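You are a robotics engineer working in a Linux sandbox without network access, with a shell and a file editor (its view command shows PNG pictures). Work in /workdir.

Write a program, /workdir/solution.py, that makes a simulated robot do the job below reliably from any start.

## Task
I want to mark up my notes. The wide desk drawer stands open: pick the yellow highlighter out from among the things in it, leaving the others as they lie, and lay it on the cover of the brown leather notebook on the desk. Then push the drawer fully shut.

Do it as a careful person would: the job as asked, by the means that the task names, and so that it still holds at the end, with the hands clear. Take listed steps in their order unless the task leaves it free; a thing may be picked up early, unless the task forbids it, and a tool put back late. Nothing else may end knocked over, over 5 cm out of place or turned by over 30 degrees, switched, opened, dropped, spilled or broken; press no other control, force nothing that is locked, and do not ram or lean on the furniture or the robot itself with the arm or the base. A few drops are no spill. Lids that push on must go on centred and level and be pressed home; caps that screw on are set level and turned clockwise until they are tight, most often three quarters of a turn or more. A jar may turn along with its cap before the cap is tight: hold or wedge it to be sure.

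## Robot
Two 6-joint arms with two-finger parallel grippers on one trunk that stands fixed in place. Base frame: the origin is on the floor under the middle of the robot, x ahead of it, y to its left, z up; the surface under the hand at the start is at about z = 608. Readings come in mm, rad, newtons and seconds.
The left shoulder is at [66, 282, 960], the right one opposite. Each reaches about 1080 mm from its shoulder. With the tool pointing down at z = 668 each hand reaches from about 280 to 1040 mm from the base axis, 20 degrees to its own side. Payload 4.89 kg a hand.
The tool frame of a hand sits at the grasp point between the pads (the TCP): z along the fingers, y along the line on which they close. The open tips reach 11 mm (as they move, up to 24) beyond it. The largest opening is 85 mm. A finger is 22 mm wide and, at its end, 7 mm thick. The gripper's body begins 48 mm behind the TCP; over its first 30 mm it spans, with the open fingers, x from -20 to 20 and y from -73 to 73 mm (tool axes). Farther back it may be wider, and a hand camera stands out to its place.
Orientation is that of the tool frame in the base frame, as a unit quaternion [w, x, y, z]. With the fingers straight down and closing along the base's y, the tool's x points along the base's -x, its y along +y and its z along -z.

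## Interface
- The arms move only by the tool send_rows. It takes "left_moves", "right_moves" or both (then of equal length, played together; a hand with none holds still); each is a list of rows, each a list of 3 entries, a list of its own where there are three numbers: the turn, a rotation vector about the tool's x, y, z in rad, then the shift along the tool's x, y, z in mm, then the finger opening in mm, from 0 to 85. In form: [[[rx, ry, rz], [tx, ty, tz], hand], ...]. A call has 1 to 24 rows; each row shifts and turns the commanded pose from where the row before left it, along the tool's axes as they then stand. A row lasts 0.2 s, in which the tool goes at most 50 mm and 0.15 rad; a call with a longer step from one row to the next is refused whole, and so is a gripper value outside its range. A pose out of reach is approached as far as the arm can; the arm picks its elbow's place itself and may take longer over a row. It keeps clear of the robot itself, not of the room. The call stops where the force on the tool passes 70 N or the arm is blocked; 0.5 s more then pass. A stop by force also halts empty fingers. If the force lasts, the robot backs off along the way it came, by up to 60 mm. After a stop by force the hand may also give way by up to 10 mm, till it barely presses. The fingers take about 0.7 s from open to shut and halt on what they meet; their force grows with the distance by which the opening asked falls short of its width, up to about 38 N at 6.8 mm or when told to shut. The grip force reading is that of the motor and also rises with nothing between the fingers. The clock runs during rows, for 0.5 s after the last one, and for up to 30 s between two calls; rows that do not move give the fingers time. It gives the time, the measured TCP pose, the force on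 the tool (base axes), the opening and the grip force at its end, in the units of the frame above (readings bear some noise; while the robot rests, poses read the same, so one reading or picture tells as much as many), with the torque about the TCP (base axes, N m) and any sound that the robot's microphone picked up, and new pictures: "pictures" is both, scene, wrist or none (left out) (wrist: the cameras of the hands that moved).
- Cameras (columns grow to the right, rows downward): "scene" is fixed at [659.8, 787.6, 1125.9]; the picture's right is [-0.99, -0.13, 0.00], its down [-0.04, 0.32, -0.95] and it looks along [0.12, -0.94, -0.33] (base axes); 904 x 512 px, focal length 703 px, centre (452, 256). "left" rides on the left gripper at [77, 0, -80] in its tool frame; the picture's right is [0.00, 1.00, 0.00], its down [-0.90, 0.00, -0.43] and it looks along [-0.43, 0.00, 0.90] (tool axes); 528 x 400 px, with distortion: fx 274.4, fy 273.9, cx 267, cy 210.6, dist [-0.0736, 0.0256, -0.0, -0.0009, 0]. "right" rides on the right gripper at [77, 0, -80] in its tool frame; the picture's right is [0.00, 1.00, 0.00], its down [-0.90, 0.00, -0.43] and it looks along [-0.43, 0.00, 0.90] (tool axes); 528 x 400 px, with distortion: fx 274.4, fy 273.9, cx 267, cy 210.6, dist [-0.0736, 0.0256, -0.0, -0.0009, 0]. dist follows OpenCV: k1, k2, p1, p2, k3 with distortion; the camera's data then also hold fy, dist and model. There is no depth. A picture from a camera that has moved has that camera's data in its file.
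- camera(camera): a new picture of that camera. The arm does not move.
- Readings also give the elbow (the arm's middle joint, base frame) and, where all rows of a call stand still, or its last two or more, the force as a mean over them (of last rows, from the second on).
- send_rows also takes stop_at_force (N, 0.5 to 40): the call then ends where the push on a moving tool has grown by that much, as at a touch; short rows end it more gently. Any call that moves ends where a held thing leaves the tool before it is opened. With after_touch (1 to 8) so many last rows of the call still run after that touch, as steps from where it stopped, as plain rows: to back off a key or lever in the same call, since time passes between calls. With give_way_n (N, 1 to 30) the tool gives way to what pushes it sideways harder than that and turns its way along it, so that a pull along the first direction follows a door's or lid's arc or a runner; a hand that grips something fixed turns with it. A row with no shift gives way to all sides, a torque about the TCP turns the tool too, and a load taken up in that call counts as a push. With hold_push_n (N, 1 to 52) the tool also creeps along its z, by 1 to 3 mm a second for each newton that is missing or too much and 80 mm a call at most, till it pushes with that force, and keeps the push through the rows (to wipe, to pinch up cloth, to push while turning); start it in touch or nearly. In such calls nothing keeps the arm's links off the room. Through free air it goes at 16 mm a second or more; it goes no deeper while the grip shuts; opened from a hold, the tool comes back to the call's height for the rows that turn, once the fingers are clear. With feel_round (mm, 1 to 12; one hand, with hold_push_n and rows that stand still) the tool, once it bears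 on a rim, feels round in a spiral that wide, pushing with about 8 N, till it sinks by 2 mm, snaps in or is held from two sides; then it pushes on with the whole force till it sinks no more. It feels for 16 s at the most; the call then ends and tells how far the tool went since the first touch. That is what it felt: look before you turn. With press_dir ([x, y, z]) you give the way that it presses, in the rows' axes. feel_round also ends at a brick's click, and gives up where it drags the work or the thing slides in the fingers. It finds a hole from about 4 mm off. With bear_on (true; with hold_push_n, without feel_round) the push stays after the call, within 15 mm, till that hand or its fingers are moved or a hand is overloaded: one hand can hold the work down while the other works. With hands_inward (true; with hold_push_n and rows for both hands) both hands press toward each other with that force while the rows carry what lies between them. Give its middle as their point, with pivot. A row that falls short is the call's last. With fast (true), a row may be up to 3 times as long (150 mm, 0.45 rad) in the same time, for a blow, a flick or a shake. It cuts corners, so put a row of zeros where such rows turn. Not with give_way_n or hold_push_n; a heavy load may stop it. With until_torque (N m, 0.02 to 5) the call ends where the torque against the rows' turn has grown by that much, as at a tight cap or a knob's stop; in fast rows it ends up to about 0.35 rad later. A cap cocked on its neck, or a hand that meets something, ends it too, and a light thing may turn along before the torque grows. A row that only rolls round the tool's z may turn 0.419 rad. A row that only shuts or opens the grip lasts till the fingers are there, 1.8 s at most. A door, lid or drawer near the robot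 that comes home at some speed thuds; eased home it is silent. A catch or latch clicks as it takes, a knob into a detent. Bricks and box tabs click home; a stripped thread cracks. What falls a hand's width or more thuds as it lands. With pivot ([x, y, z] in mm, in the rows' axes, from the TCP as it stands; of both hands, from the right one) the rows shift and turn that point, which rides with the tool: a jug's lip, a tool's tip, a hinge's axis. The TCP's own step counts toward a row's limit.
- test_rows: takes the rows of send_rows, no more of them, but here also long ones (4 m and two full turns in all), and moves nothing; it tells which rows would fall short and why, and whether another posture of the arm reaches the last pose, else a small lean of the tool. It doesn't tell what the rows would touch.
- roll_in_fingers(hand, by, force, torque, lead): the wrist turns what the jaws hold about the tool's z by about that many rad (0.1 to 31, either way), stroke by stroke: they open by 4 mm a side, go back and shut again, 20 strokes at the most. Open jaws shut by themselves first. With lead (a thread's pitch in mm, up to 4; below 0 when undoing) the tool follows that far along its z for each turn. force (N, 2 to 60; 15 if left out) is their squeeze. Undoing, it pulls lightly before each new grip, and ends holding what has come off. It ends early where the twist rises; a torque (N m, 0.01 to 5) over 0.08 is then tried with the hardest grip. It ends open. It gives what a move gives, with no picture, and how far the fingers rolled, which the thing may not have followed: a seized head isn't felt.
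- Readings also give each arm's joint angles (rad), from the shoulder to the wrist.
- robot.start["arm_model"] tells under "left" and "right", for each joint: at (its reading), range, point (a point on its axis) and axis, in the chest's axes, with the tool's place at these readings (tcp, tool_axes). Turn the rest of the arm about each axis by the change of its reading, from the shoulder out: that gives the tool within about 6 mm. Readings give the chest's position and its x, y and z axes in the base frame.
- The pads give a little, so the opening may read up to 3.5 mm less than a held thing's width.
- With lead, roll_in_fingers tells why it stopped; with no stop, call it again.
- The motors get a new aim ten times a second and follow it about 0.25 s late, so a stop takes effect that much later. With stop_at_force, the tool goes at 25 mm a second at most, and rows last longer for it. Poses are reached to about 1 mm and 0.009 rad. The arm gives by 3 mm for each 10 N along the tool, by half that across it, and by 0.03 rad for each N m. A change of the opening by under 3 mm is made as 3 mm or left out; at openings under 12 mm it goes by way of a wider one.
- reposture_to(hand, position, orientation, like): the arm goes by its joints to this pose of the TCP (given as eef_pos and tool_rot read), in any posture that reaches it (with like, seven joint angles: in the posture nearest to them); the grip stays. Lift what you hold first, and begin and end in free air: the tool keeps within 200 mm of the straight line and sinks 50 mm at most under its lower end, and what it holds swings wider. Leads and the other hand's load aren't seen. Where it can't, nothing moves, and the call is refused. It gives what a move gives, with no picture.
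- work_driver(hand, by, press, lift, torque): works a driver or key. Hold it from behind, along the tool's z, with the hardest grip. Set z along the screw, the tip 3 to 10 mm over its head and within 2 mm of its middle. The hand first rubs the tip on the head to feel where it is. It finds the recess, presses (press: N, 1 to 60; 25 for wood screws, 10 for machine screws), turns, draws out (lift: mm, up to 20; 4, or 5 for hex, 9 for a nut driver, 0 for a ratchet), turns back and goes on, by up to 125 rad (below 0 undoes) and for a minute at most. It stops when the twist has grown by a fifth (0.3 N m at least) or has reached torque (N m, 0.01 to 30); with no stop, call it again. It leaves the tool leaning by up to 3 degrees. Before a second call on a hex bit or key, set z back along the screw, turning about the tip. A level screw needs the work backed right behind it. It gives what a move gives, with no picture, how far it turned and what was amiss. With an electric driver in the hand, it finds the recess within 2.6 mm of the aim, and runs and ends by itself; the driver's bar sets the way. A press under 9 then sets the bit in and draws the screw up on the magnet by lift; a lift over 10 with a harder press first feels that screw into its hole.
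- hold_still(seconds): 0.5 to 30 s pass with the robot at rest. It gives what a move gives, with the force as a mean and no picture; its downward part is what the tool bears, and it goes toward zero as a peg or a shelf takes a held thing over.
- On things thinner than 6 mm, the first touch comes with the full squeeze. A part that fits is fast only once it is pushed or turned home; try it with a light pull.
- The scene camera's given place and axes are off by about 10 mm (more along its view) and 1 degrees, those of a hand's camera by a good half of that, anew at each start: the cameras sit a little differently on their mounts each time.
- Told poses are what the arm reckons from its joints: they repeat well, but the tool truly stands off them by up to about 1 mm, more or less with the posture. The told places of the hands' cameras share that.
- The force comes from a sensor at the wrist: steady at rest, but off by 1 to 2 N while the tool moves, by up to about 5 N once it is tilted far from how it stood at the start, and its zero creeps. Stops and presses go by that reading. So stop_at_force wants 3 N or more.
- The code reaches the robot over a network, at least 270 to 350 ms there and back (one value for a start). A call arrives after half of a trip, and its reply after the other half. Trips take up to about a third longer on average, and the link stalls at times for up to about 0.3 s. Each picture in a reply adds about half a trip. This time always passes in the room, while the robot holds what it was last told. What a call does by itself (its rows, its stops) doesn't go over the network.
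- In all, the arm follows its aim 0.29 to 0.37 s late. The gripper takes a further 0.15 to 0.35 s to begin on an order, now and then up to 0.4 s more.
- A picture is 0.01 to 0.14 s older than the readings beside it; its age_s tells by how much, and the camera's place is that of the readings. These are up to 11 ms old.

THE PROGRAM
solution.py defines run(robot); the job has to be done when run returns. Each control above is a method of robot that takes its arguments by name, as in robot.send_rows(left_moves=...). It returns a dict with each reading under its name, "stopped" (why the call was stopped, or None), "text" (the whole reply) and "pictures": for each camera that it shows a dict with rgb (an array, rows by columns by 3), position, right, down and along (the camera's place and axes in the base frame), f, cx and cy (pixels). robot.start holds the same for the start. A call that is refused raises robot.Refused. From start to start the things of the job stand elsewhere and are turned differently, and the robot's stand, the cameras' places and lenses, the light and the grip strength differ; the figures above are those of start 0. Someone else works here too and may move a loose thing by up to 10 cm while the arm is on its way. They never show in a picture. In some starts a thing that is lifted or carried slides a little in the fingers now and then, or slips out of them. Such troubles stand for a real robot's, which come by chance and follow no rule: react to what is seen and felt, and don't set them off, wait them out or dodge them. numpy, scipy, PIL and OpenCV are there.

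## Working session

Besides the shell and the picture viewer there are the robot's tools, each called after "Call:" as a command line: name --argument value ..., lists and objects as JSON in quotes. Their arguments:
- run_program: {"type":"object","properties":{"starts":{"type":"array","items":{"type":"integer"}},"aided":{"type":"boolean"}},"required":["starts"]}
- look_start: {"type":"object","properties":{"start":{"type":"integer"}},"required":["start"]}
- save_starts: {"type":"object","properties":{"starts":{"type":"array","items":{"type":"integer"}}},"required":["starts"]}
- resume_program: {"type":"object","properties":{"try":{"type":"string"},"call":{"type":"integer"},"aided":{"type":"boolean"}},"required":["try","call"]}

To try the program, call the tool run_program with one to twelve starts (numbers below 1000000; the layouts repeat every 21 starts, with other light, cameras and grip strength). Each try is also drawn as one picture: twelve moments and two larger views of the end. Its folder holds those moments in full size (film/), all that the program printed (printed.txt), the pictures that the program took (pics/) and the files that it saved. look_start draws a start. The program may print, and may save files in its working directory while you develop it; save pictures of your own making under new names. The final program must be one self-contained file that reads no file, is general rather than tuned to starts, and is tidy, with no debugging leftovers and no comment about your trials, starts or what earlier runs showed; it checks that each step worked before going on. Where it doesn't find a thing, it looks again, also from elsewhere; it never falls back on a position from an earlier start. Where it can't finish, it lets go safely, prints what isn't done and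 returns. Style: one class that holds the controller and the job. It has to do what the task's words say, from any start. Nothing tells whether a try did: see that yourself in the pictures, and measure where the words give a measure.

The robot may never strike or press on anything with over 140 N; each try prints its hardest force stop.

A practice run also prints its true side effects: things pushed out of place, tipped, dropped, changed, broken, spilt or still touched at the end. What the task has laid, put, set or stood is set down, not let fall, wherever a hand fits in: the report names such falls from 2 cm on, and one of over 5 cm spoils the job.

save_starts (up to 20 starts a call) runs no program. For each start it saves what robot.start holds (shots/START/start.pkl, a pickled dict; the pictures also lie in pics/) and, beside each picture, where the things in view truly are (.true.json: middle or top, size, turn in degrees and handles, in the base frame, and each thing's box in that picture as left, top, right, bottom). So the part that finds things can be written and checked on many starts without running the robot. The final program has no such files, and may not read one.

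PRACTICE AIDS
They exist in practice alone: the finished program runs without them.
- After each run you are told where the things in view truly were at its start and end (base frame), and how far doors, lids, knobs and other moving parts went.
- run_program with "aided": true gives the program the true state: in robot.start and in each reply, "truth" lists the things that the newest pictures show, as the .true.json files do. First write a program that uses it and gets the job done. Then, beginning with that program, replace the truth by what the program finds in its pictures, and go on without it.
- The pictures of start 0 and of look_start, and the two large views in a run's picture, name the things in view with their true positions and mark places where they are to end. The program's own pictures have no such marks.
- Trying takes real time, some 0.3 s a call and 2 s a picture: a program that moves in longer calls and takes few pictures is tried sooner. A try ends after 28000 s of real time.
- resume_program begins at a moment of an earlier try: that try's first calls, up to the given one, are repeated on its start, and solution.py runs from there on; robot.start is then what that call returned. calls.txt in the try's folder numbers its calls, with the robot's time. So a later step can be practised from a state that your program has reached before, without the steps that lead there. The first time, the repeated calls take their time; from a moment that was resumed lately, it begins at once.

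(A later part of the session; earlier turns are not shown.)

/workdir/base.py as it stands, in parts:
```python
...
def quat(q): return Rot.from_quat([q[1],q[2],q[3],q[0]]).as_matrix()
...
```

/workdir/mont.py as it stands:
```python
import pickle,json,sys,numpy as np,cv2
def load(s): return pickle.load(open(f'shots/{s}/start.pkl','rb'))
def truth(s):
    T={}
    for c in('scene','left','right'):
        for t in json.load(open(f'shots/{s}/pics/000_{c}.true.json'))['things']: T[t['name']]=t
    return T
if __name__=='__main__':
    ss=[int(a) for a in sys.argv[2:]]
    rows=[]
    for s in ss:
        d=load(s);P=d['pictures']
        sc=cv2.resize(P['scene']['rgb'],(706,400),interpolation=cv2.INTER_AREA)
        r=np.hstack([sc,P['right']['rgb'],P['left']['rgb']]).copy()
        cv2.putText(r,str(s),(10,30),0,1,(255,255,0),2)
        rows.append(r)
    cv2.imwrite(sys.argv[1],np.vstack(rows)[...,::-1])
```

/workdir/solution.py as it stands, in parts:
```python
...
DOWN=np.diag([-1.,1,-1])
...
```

View /workdir/m0.png

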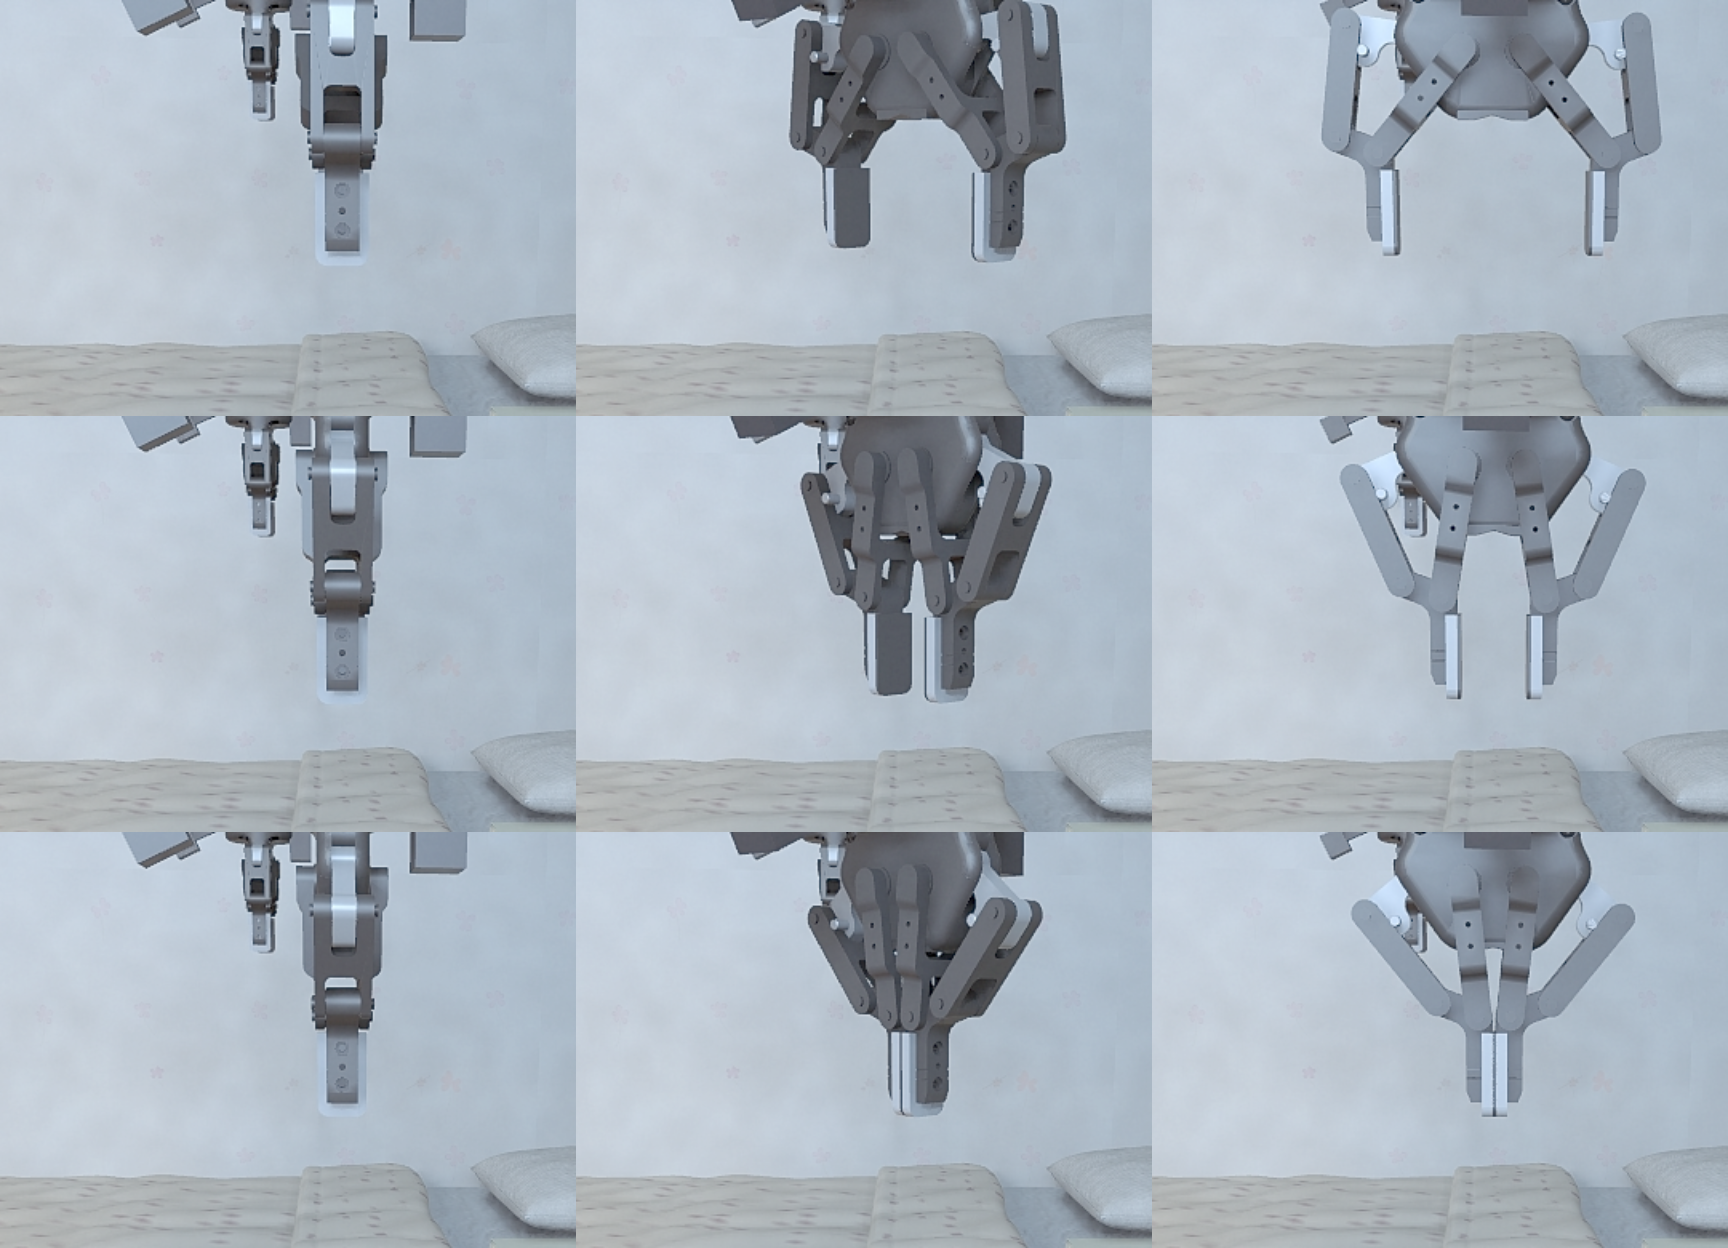

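View /workdir/m1.png

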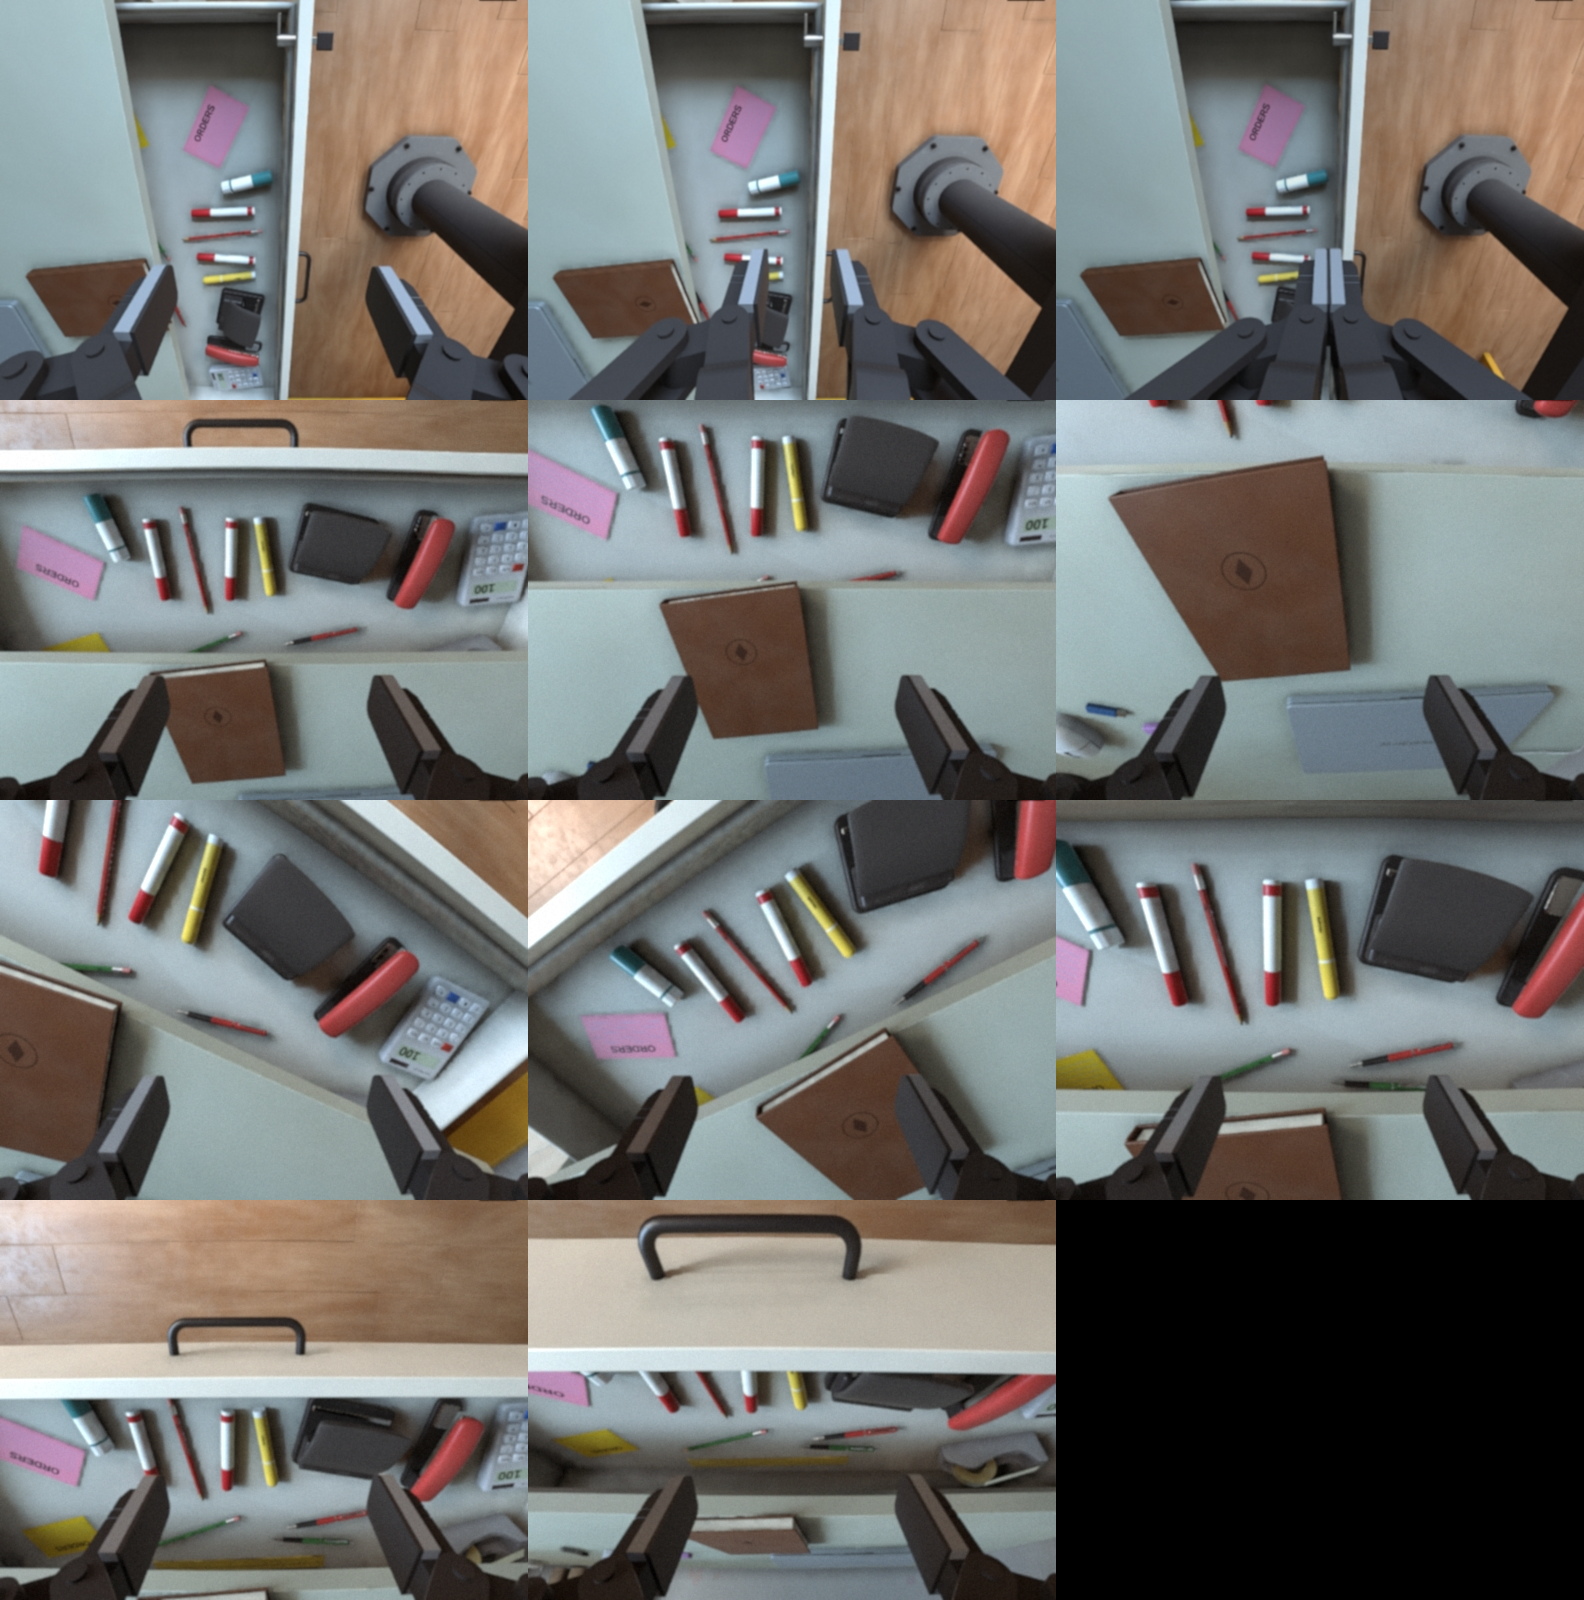

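```bash
cd /workdir; cat > grid.py <<'E'
import pickle,cv2,numpy as np
from base import *
L=pickle.load(open('runs/002_start4/log.pkl','rb'))
d=pickle.load(open('shots/4/start.pkl','rb'))
def rect(P,p,R,ax,tip,tipz,rng=(-130,130),zr=(-300,40),sc=3):
    a=np.arange(rng[0],rng[1],1/sc); z=np.arange(zr[0],zr[1],1/sc)
    A,Z=np.meshgrid(a,z)
    X=p+A[...,None]*R[:,ax]+Z[...,None]*R[:,2]-P['position']
    w=X@P['along']; u=P['cx']+P['f']*(X@P['right'])/w; v=P['cy']+P['f']*(X@P['down'])/w
    im=cv2.remap(((P['rgb']/255.)**.6*255).astype('uint8'),(u+tip).astype('f4'),(v+tipz).astype('f4'),cv2.INTER_CUBIC)
    for x in range(-120,130,20):
        cv2.line(im,((x-rng[0])*sc,0),((x-rng[0])*sc,2000),(255,0,0) if x else (0,255,0),1); cv2.putText(im,str(x),((x-rng[0])*sc,im.shape[0]-5),0,.4,(0,0,0))
    for x in range(zr[0],zr[1],20):
        cv2.line(im,(0,(x-zr[0])*sc),(2000,(x-zr[0])*sc),(255,0,0) if x else (0,255,0),1); cv2.putText(im,str(x),(0,(x-zr[0])*sc),0,.4,(0,0,0))
    return im
a=rect(d['pictures']['scene'],np.array(d['right_eef_pos']),quat(d['right_tool_rot']),0,0,0,zr=(-240,40))
t,c,r,l=[x for x in L if x[0]=='30_90'][0]
b=rect(r['pictures']['scene'],np.array(l['right_eef_pos']),quat(l['right_tool_rot']),1,0,0,zr=(-240,40))
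cv2.imwrite('m0.png',np.hstack([a,b])[...,::-1])
E
python3 grid.py
```

```text
(no output)
```

View /workdir/m0.png

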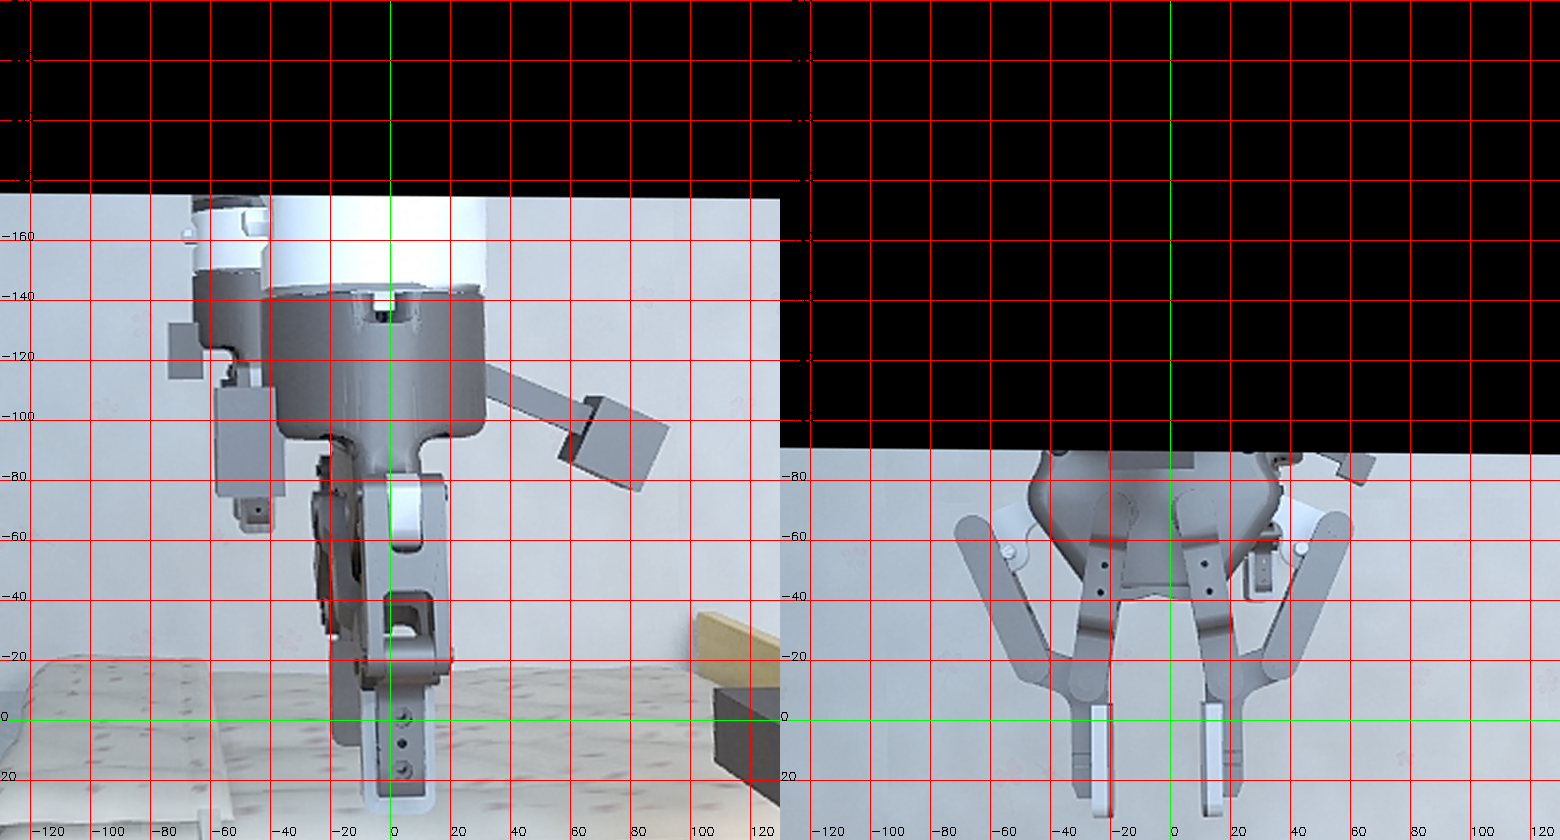

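```bash
cd /workdir; cat > cal.py <<'E'
import pickle,cv2,numpy as np,time
from base import *
from scipy.optimize import least_squares
class View:
    def __init__(s,P):
        s.rgb=P['rgb']; s.p0=np.array(P['position'],float)
        A=np.array([P['right'],P['down'],P['along']],float).T
        s.A0=Rot.from_matrix(A).as_matrix()
        s.K=np.array([[P['f'],0,P['cx']],[0,P.get('fy',P['f']),P['cy']],[0,0,1.]]); s.d=np.array(P.get('dist',np.zeros(5)),float)
        s.set(np.zeros(6))
    def set(s,m): s.p=s.p0+s.A0@m[:3]; s.A=s.A0@Rot.from_rotvec(m[3:6]).as_matrix()
    def norm(s,uv): return cv2.undistortPoints(np.asarray(uv,float).reshape(-1,1,2),s.K,s.d).reshape(-1,2)
    def rays(s,uv):
        n=s.norm(uv); return np.c_[n,np.ones(len(n))]@s.A.T
    def plane(s,uv,z):
        r=s.rays(uv); return s.p+r*((z-s.p[2])/r[:,2])[:,None]
    def proj(s,X):
        c=(X-s.p)@s.A; w=np.maximum(c[...,2],1e-3); x=c[...,0]/w;y=c[...,1]/w
        r2=np.minimum(x*x+y*y,4); k1,k2,p1,p2,k3=s.d; g=1+r2*(k1+r2*(k2+r2*k3))
        xd=x*g+2*p1*x*y+p2*(r2+2*x*x); yd=y*g+p1*(r2+2*y*y)+2*p2*x*y
        return np.stack([xd*s.K[0,0]+s.K[0,2],yd*s.K[1,1]+s.K[1,2]],-1)
def calib(V):
    sift=cv2.SIFT_create(contrastThreshold=0.01)
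    F=[]
    for v in V:
        g=cv2.cvtColor(v.rgb,cv2.COLOR_RGB2GRAY); g=cv2.normalize(g,None,0,255,cv2.NORM_MINMAX)
        m=np.full(g.shape,255,'u1'); m[255:,:190]=0; m[255:,345:]=0; m[360:]=0
        k,d=sift.detectAndCompute(g,m); F.append((v.norm([x.pt for x in k])if k else None,d,np.array([x.size for x in k])))
    I=[];J=[];a=[];b=[]
    for i in range(len(V)):
        for j in range(i):
            ms=cv2.BFMatcher().knnMatch(F[i][1],F[j][1],k=2)
            g=[m for m,n in ms if m.distance<.75*n.distance and F[i][2][m.queryIdx]<12]
            for m in g: I.append(i);J.append(j);a.append(F[i][0][m.queryIdx]);b.append(F[j][0][m.trainIdx])
    I=np.array(I);J=np.array(J);a=np.c_[a,np.ones(len(a))];b=np.c_[b,np.ones(len(b))]
    def res(m,k):
        for v in V:v.set(m)
        A=np.array([v.A for v in V]);p=np.array([v.p for v in V])
        ra=np.einsum('nij,nj->ni',A[I[k]],a[k]);rb=np.einsum('nij,nj->ni',A[J[k]],b[k]);t=p[I[k]]-p[J[k]]
        na=np.cross(t,rb);nb=np.cross(t,ra)
        e=(ra*na).sum(1)
        ga=np.einsum('nij,ni->nj',A[I[k]],na)[:,:2];gb=np.einsum('nij,ni->nj',A[J[k]],nb)[:,:2]
        return 274*e/np.sqrt((ga**2).sum(1)+(gb**2).sum(1))
    m=np.zeros(6); allk=np.ones(len(I),bool)
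    for th in(8,3,1.5):
        k=abs(res(m,allk))<th
        r=least_squares(lambda m:np.r_[res(m,k)/.5,m[:3]/5,m[3:]/.01],m,loss='soft_l1',x_scale=[1,1,1,.003,.003,.003]);m=r.x
        print(k.sum(),len(k),m[:3].round(2),np.degrees(m[3:]).round(2),np.median(abs(res(m,k))).round(2), np.sqrt(np.diag(np.linalg.inv(r.jac.T@r.jac))).round(4))
    for v in V:v.set(m)
    return m
def ortho(v,z,x0,x1,y0,y1,sc=2):
    X,Y=np.meshgrid(np.arange(x0,x1,1/sc),np.arange(y0,y1,1/sc),indexing='ij')
    uv=v.proj(np.stack([X,Y,X*0+z],-1)).astype('f4')
    return cv2.remap(v.rgb,uv[...,0],uv[...,1],cv2.INTER_CUBIC)
if __name__=='__main__':
    L=pickle.load(open('runs/002_start4/log.pkl','rb'))
    V=[View(r['pictures'][c]) for t,c,r,l in L if c=='left']
    t=time.time();m=calib(V);print(time.time()-t)
    ims=[]
    for mm in(np.zeros(6),m):
        row=[]
        for v in V:
            v.set(mm);im=ortho(v,616.5,650,810,-50,50)
            c,s=np.cos(np.radians(9)),np.sin(np.radians(9))
            q=np.array([[730+c*a-s*b,s*a+c*b] for a,b in((-61,-8.5),(61,-8.5),(61,8.5),(-61,8.5))])
            cv2.polylines(im,[np.round(np.c_[q[:,1]+50,q[:,0]-650]*2).astype('i4')],True,(255,0,255))
            row.append(im)
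        ims.append(np.hstack(row))
    cv2.imwrite('m0.png',np.vstack(ims)[...,::-1])
    # edge map in (x,z)
    S=0
    X,Z=np.meshgrid(np.arange(520,900,.5),np.arange(780,560,-.5))
    for v in V:
        g=cv2.GaussianBlur(np.log(v.rgb.astype('f4')+10),(0,0),.8)
        gx=cv2.Sobel(g,cv2.CV_32F,1,0);gy=cv2.Sobel(g,cv2.CV_32F,0,1)
        mag=np.sqrt((gx**2+gy**2).sum(2))
        acc=[]
        for y in range(-200,200,15):
            uv=v.proj(np.stack([X,X*0+y,Z],-1)).astype('f4')
            acc.append(cv2.remap(mag,uv[...,0],uv[...,1],cv2.INTER_LINEAR,borderValue=np.nan))
        S=S+np.sqrt(np.nan_to_num(np.nanpercentile(acc,30,axis=0)))
    im=cv2.cvtColor(cv2.resize(np.clip(S/S.max()*255,0,255).astype('u1'),None,fx=2,fy=2),cv2.COLOR_GRAY2BGR)
    for x in range(520,900,20): cv2.line(im,((x-520)*4,0),((x-520)*4,10),(0,0,255)); cv2.putText(im,str(x),((x-520)*4,22),0,.4,(0,255,255))
    for z in range(580,780,10): cv2.line(im,(0,(780-z)*4),(10,(780-z)*4),(0,0,255)); cv2.putText(im,str(z),(12,(780-z)*4),0,.4,(0,255,255))
    cv2.imwrite('m1.png',im)
E
time python3 cal.py 2>&1 | grep -v -i warn
```

```text
  return fnb._ureduce(a,
840 1387 [ 0.17 -3.89 -1.16] [-0.35  0.38 -0.02] 0.38 [8.010e-02 6.270e-01 1.176e+00 6.000e-04 3.000e-04 5.000e-04]
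781 1387 [ 0.2  -4.88  0.05] [-0.39  0.39 -0.03] 0.34 [7.9800e-02 6.3130e-01 1.1803e+00 6.0000e-04 3.0000e-04 5.0000e-04]
710 1387 [ 0.27 -5.72  1.6 ] [-0.39  0.38 -0.03] 0.3 [8.0300e-02 7.0190e-01 1.3377e+00 6.0000e-04 3.0000e-04 5.0000e-04]
0.5545961856842041
real	1m14.497s
user	1m13.251s
sys	0m0.714s
```

View /workdir/m0.png

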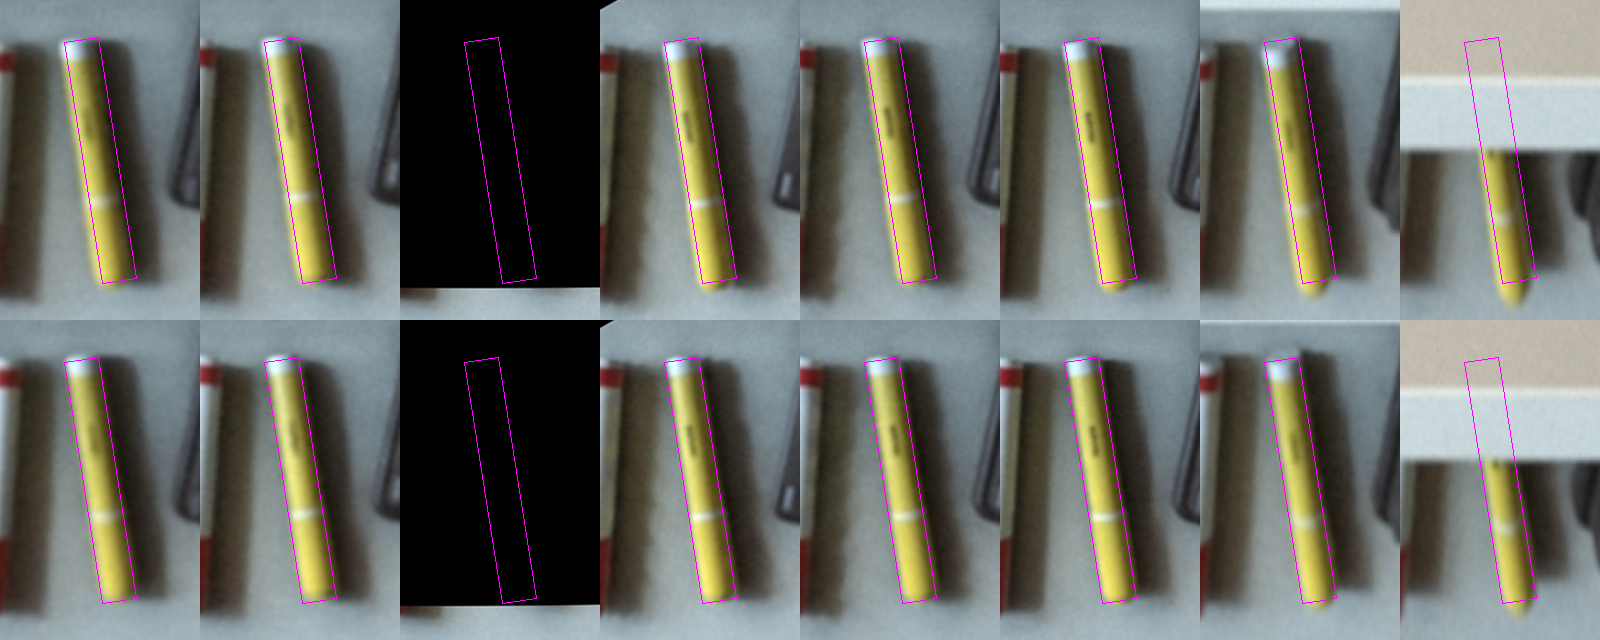

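View /workdir/m1.png

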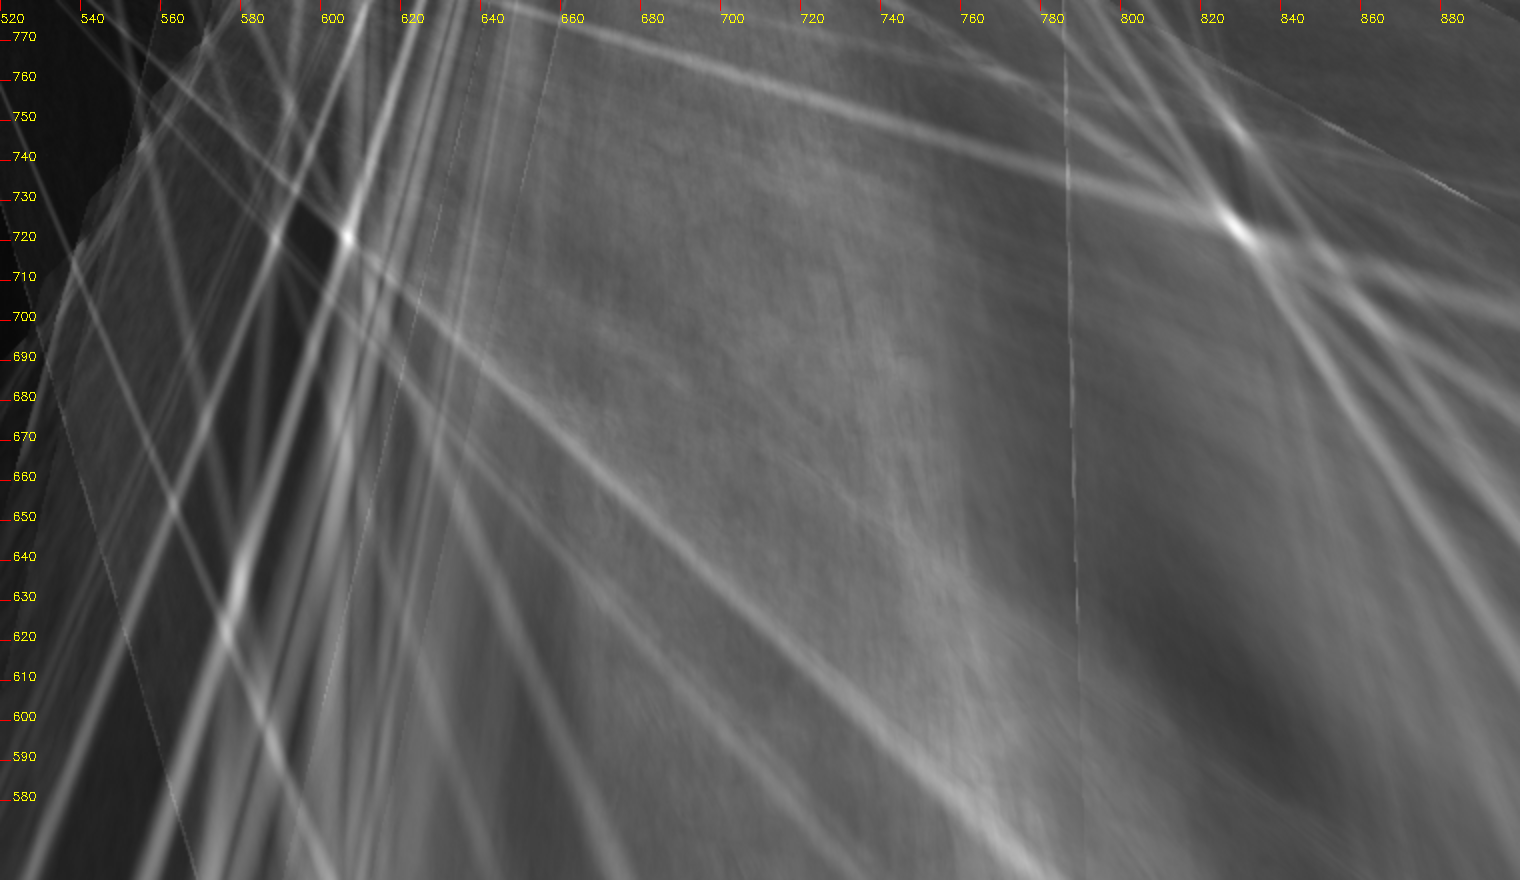

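```bash
cd /workdir; cat > desk.py <<'E'
from cal import *
from mont import load,truth
def fingers(v):
    m=np.zeros(v.rgb.shape[:2],bool); m[250:,:195]=1; m[250:,340:]=1; m[360:]=1
    return m
def heading(V):
    ang=[];w=[]
    for v in V:
        g=cv2.cvtColor(v.rgb,cv2.COLOR_RGB2GRAY)
        g=cv2.normalize(np.sqrt(g.astype('f4')),None,0,255,cv2.NORM_MINMAX).astype('u1')
        S=cv2.createLineSegmentDetector().detect(g)[0].reshape(-1,2,2)
        m=fingers(v); mid=S.mean(1).astype(int)
        S=S[~m[mid[:,1].clip(0,399),mid[:,0].clip(0,527)]]
        d=v.plane(S[:,0],722)-v.plane(S[:,1],722)
        ang+=list(np.arctan2(d[:,0],-d[:,1])); w+=list(np.linalg.norm(S[:,0]-S[:,1],axis=1)**2)
    ang=np.array(ang);w=np.array(w)
    c=np.radians(np.arange(-90,90,.25))
    D=(ang[None]-c[:,None]+np.pi/2)%np.pi-np.pi/2
    sc=(np.exp(-(D/.025)**2)*w).sum(1)
    return c[sc.argmax()]
if __name__=='__main__':
    rows=[]
    for s in range(12):
        d=load(s);T=truth(s);V=[View(d['pictures'][c]) for c in('left','right')]
        a=heading(V); ax=-np.array(T['wide desk drawer']['axis'])
        print(s,np.degrees(a),np.degrees(np.arctan2(ax[1],ax[0])))
        U=np.array([np.cos(a),np.sin(a),0]);W=np.array([-U[1],U[0],0])
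        h=np.array(T['wide desk drawer']['handles'][0])
        for v in V:
            uu,vv=np.meshgrid(h@U+np.arange(-100,400,1.),v.p@W+np.arange(-300,300,4.))
            uv=v.proj(uu[...,None]*U+vv[...,None]*W+[0,0,722]).astype('f4')
            im=v.rgb.astype('f4').copy(); im[fingers(v)]=np.nan
            o=cv2.remap(im,uv[...,0],uv[...,1],cv2.INTER_LINEAR,borderValue=[np.nan]*3)
            p=np.nan_to_num(np.nanmedian(o,0))
            L=np.log(p+5)
            gr=np.clip((L[:,1]-(L[:,0]+L[:,2])/2)*1500+100,0,255); rb=np.clip((L[:,0]-L[:,2])*300+100,0,255)
            rows.append(np.repeat(np.hstack([p,np.c_[gr,gr,gr],np.c_[rb,rb,rb]].copy()).reshape(-1,3,3).transpose(1,0,2).reshape(1,-1,3),30,0))
            rows.append(rows[-1][:3]*0)
    cv2.imwrite('m0.png',np.vstack(rows).astype('u1')[...,::-1])
E
python3 -W ignore desk.py
```

```text
0 0.0 -0.0
1 -45.5 -45.0
2 -0.5 -0.0
3 45.0 45.0
4 -0.25 -0.0
5 0.0 -0.0
6 0.0 -0.0
7 0.0 -0.0
8 0.0 -0.0
9 0.25 -0.0
10 -0.25 -0.0
11 45.0 45.0
```

View /workdir/m0.png

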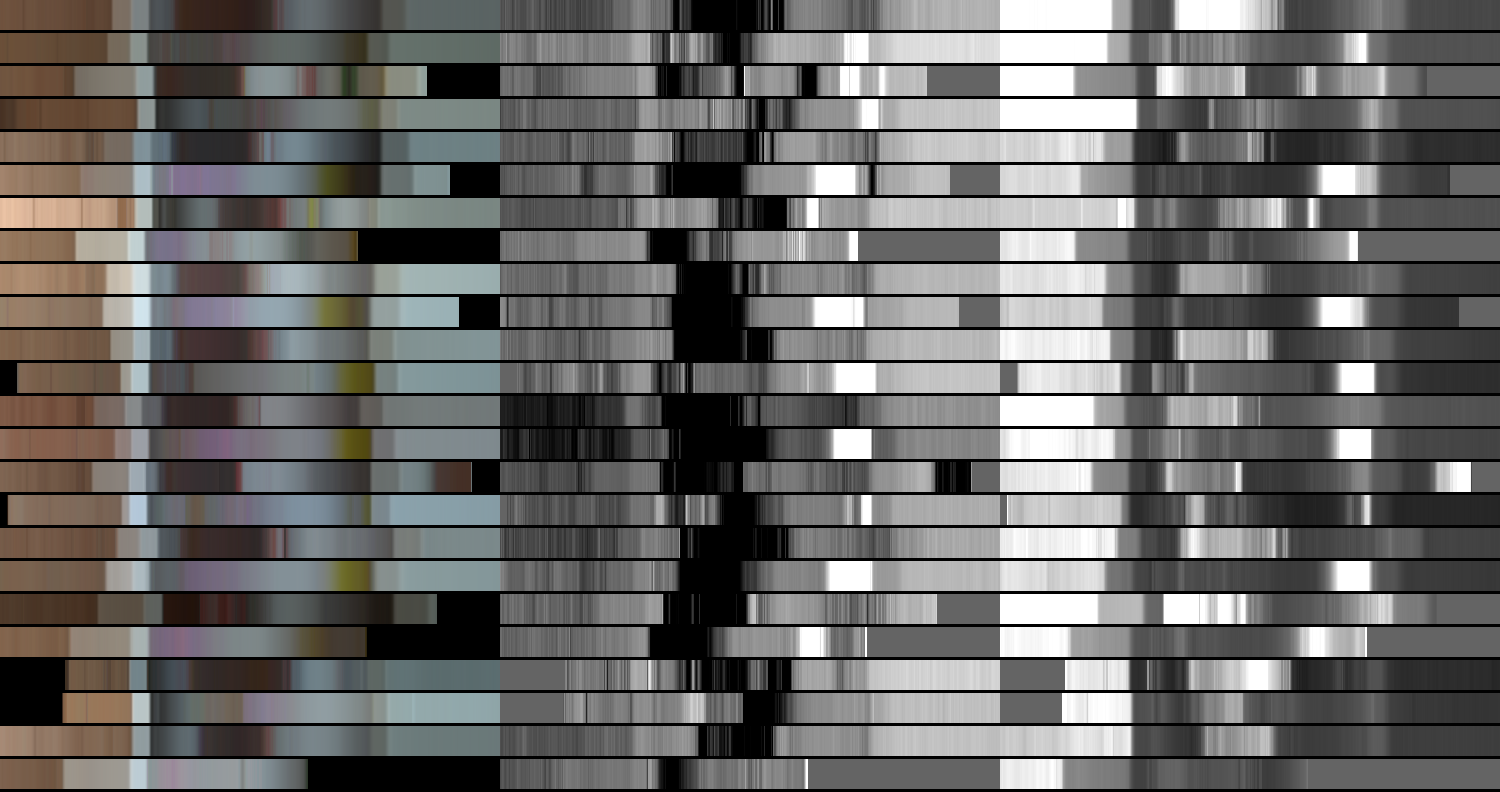

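```bash
cd /workdir; cat > aided.py <<'E'
import pickle
import numpy as np
from scipy.spatial.transform import Rotation as Rot
UP=np.array([0,0,1.]); DOWN=np.diag([-1.,1,-1])
def unit(v): return v/np.linalg.norm(v,axis=-1,keepdims=True)
def rv(v): return Rot.from_rotvec(v).as_matrix()
class J:
    def __init__(s,robot):
        s.r=robot; s.now=robot.start; s.op={'left':85,'right':85}; s.log=[]
        s.base={h:np.array(robot.start['arm_model'][h]['point'][0])+robot.start['chest position'] for h in s.op}
    def pose(s,h):
        w,x,y,z=s.now[h+'_tool_rot']; return np.array(s.now[h+'_eef_pos']),Rot.from_quat([x,y,z,w]).as_matrix()
    def arm(s,h,p,R):
        z=R[:,2]; w=p-242*z-s.base[h]; r=np.hypot(w[0],w[1])
        az=np.arctan2(w[1],w[0])+np.sign(s.base[h][1])*np.arcsin(min(1,134/r))
        a=np.array([-np.sin(az),np.cos(az),0]); w=w-100*unit(np.cross(z,a)); w-=a*(w@a)
        return np.linalg.norm(w),az
    def split(s,h,p,R):
        c=np.cross(-UP,R[:,2]); n=np.linalg.norm(c); t=c/max(n,1e-9)*np.arctan2(n,-R[2,2])
        y=(rv(-t)@R)[:,1]; az=s.arm(h,p,R)[1]
        return np.r_[t[:2],az+(np.arctan2(-y[0],y[1])-az+np.pi)%(2*np.pi)-np.pi]
    def join(s,a): return rv([a[0],a[1],0])@rv([0,0,a[2]])@DOWN
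    def go(s,p,R=None,op=None,speed=150,h=None,**k):
        h=h or s.h; p=np.array(p,float); p0,R0=s.pose(h)
        if R is None: R=R0
        if op is not None: s.op[h]=op
        a0,a1=s.split(h,p0,R0),s.split(h,p,R)
        n=int(max(1,np.ceil(np.linalg.norm(p-p0)/(speed*.2)),np.ceil(np.linalg.norm(a1-a0)/.12)))
        Rs=[s.join(a0+(a1-a0)*i/n) for i in range(n+1)]
        rows=[[Rot.from_matrix(A.T@B).as_rotvec().tolist(),(A.T@(p-p0)/n).tolist(),s.op[h]] for A,B in zip(Rs,Rs[1:])]
        for i in range(0,n,24):
            s.now=s.r.send_rows(**{h+'_moves':rows[i:i+24]},**k)
            if s.now['stopped']: print('STOP',s.now['stopped']);break
        q,Q=s.pose(h)
        print(h,s.now['t'],q,'err',np.round(q-p,1),np.round(np.degrees(Rot.from_matrix(R.T@Q).as_rotvec()),1),'F',s.now[h+'_contact_force'],s.now[h+'_opening'],s.now[h+'_grip_force'],'rho %.0f'%s.arm(h,q,Q)[0],s.now[h+'_joint angles'][3],[l for l in s.now['text'].split('\n') if not l.startswith(('left','right','chest','t:'))])
    def snap(s,tag,c=None):
        c=c or s.h
        r=s.r.camera(camera=c); s.log.append((tag,c,r['pictures'][c],{k:v for k,v in s.now.items() if k!='pictures'},r.get('truth')))
        for t in r.get('truth',[]): s.T[t['name']]=t
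    def look(s,target,eye,yaw,tag):
        eye=np.array(eye,float); side=np.array([-np.sin(yaw),np.cos(yaw),0])
        for _ in range(40):
            d=unit(target-eye); y=unit(side-d*(side@d)); 
            R=np.c_[np.cross(y,d),y,d]@rv([0,np.radians(10),0])
            p=eye-R@[77,0,-80]
            if s.arm(s.h,p,R)[0]<795: break
            eye+=10*unit((s.base[s.h]-eye)*[1,1,0])
        p[2]=max(p[2],815)
        s.go(p,R); s.snap(tag)
def run(robot):
    s=J(robot); s.T={t['name']:t for t in robot.start['truth']}; T=s.T
    try:
        D=T['wide desk drawer']; U=unit(-np.array(D['axis'])); V=np.cross(UP,U); H=np.array(D['handles'][0]); psi=np.arctan2(U[1],U[0])
        O=H*[1,1,0]+50*U
        nb=np.array(T['leather notebook']['centre'])
        s.h='left' if nb[1]>0 else 'right'; o='right' if nb[1]>0 else 'left'
        sg=np.sign(s.base[o][1])
        s.go([430,sg*560,1100],DOWN,h=o)
        pen=np.array(T['highlighter']['centre'])
        s.look(O+170*U+650*UP,O+20*U+1120*UP,psi,'over')
        s.look(nb,nb-120*U+290*UP,psi,'nb')
        pen=np.array(T['highlighter']['centre']); v=(pen-O)@V
        for du,dv,z,yaw in((120,0,900,0),(60,70,900,35),(0,0,920,0),(60,-70,900,-35),(60,0,890,0)):
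            s.look(pen,O+du*U+(v+dv)*V+z*UP,psi+np.radians(yaw),'close')
        s.snap('scene','scene')
        if FULL:
            pen=np.array(T['highlighter']['centre']); yaw=np.radians(T['highlighter']['yaw']); yaw=psi+(yaw-psi+np.pi/2)%np.pi-np.pi/2
            d=np.array([np.cos(yaw),np.sin(yaw),0]); R=rv([0,0,yaw])@DOWN
            g=pen+15*d; g[2]=608+24
            s.go(g+190*UP,R,28); s.snap('pre0')
            s.go(g+60*UP,R,speed=80); s.snap('pre1')
            s.go(g+6*UP,R,speed=25,stop_at_force=4); s.snap('pre2')
            s.go(g-6*UP,R,speed=5,stop_at_force=4)
            s.go(s.pose(s.h)[0]+2*UP,R); s.snap('down')
            s.go(s.pose(s.h)[0],R,0); s.snap('grip')
            s.go(g+180*UP,R,speed=80); s.snap('lift')
            nb=np.array(T['leather notebook']['centre']); q=nb+15*d; q[2]=768+24
            while s.arm(s.h,q,R)[0]>805: q+=3*unit((s.base[s.h]-q)*[1,1,0])
            s.go(q+30*UP,R,speed=100); s.snap('above')
            s.go(q+6*UP,R,speed=25,stop_at_force=4)
            s.go(q-8*UP,R,speed=5,stop_at_force=5); s.snap('set')
            s.go(s.pose(s.h)[0],R,30); s.snap('open')
            s.go(q+60*UP,R,85,speed=50); s.snap('up'); print(T['highlighter'])
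            R=rv(-V*np.radians(55))@rv([0,0,psi])@DOWN
            c=O-18*U+688*UP-R@[-11,0,24]
            s.go(c-60*U+170*UP,R,0); s.snap('p0')
            s.go(c-60*U,R); s.snap('p1')
            s.go(c+10*U,R,speed=15,stop_at_force=4)
            for k in range(1,6):
                s.go(c+48*k*U,R,speed=40); s.snap('push'); print(T['wide desk drawer']['now'])
            for k in range(243,275,3):
                s.go(c+k*U,R,speed=10)
                if abs(np.array(s.now[s.h+'_contact_force'])@U)>40: break
            s.snap('shut'); print(T['wide desk drawer']['now'])
            s.go(c+160*U,R); s.snap('back'); print(T['wide desk drawer']['now'])
            s.go(c+160*U+170*UP,R)
            s.look(O+222*U+722*UP,O+100*U+950*UP,psi,'end')
    finally:
        pickle.dump(s.log,open('log.pkl','wb'))
E
(cat aided.py; echo FULL=True) > solution.py
```

```text
(no output)
```

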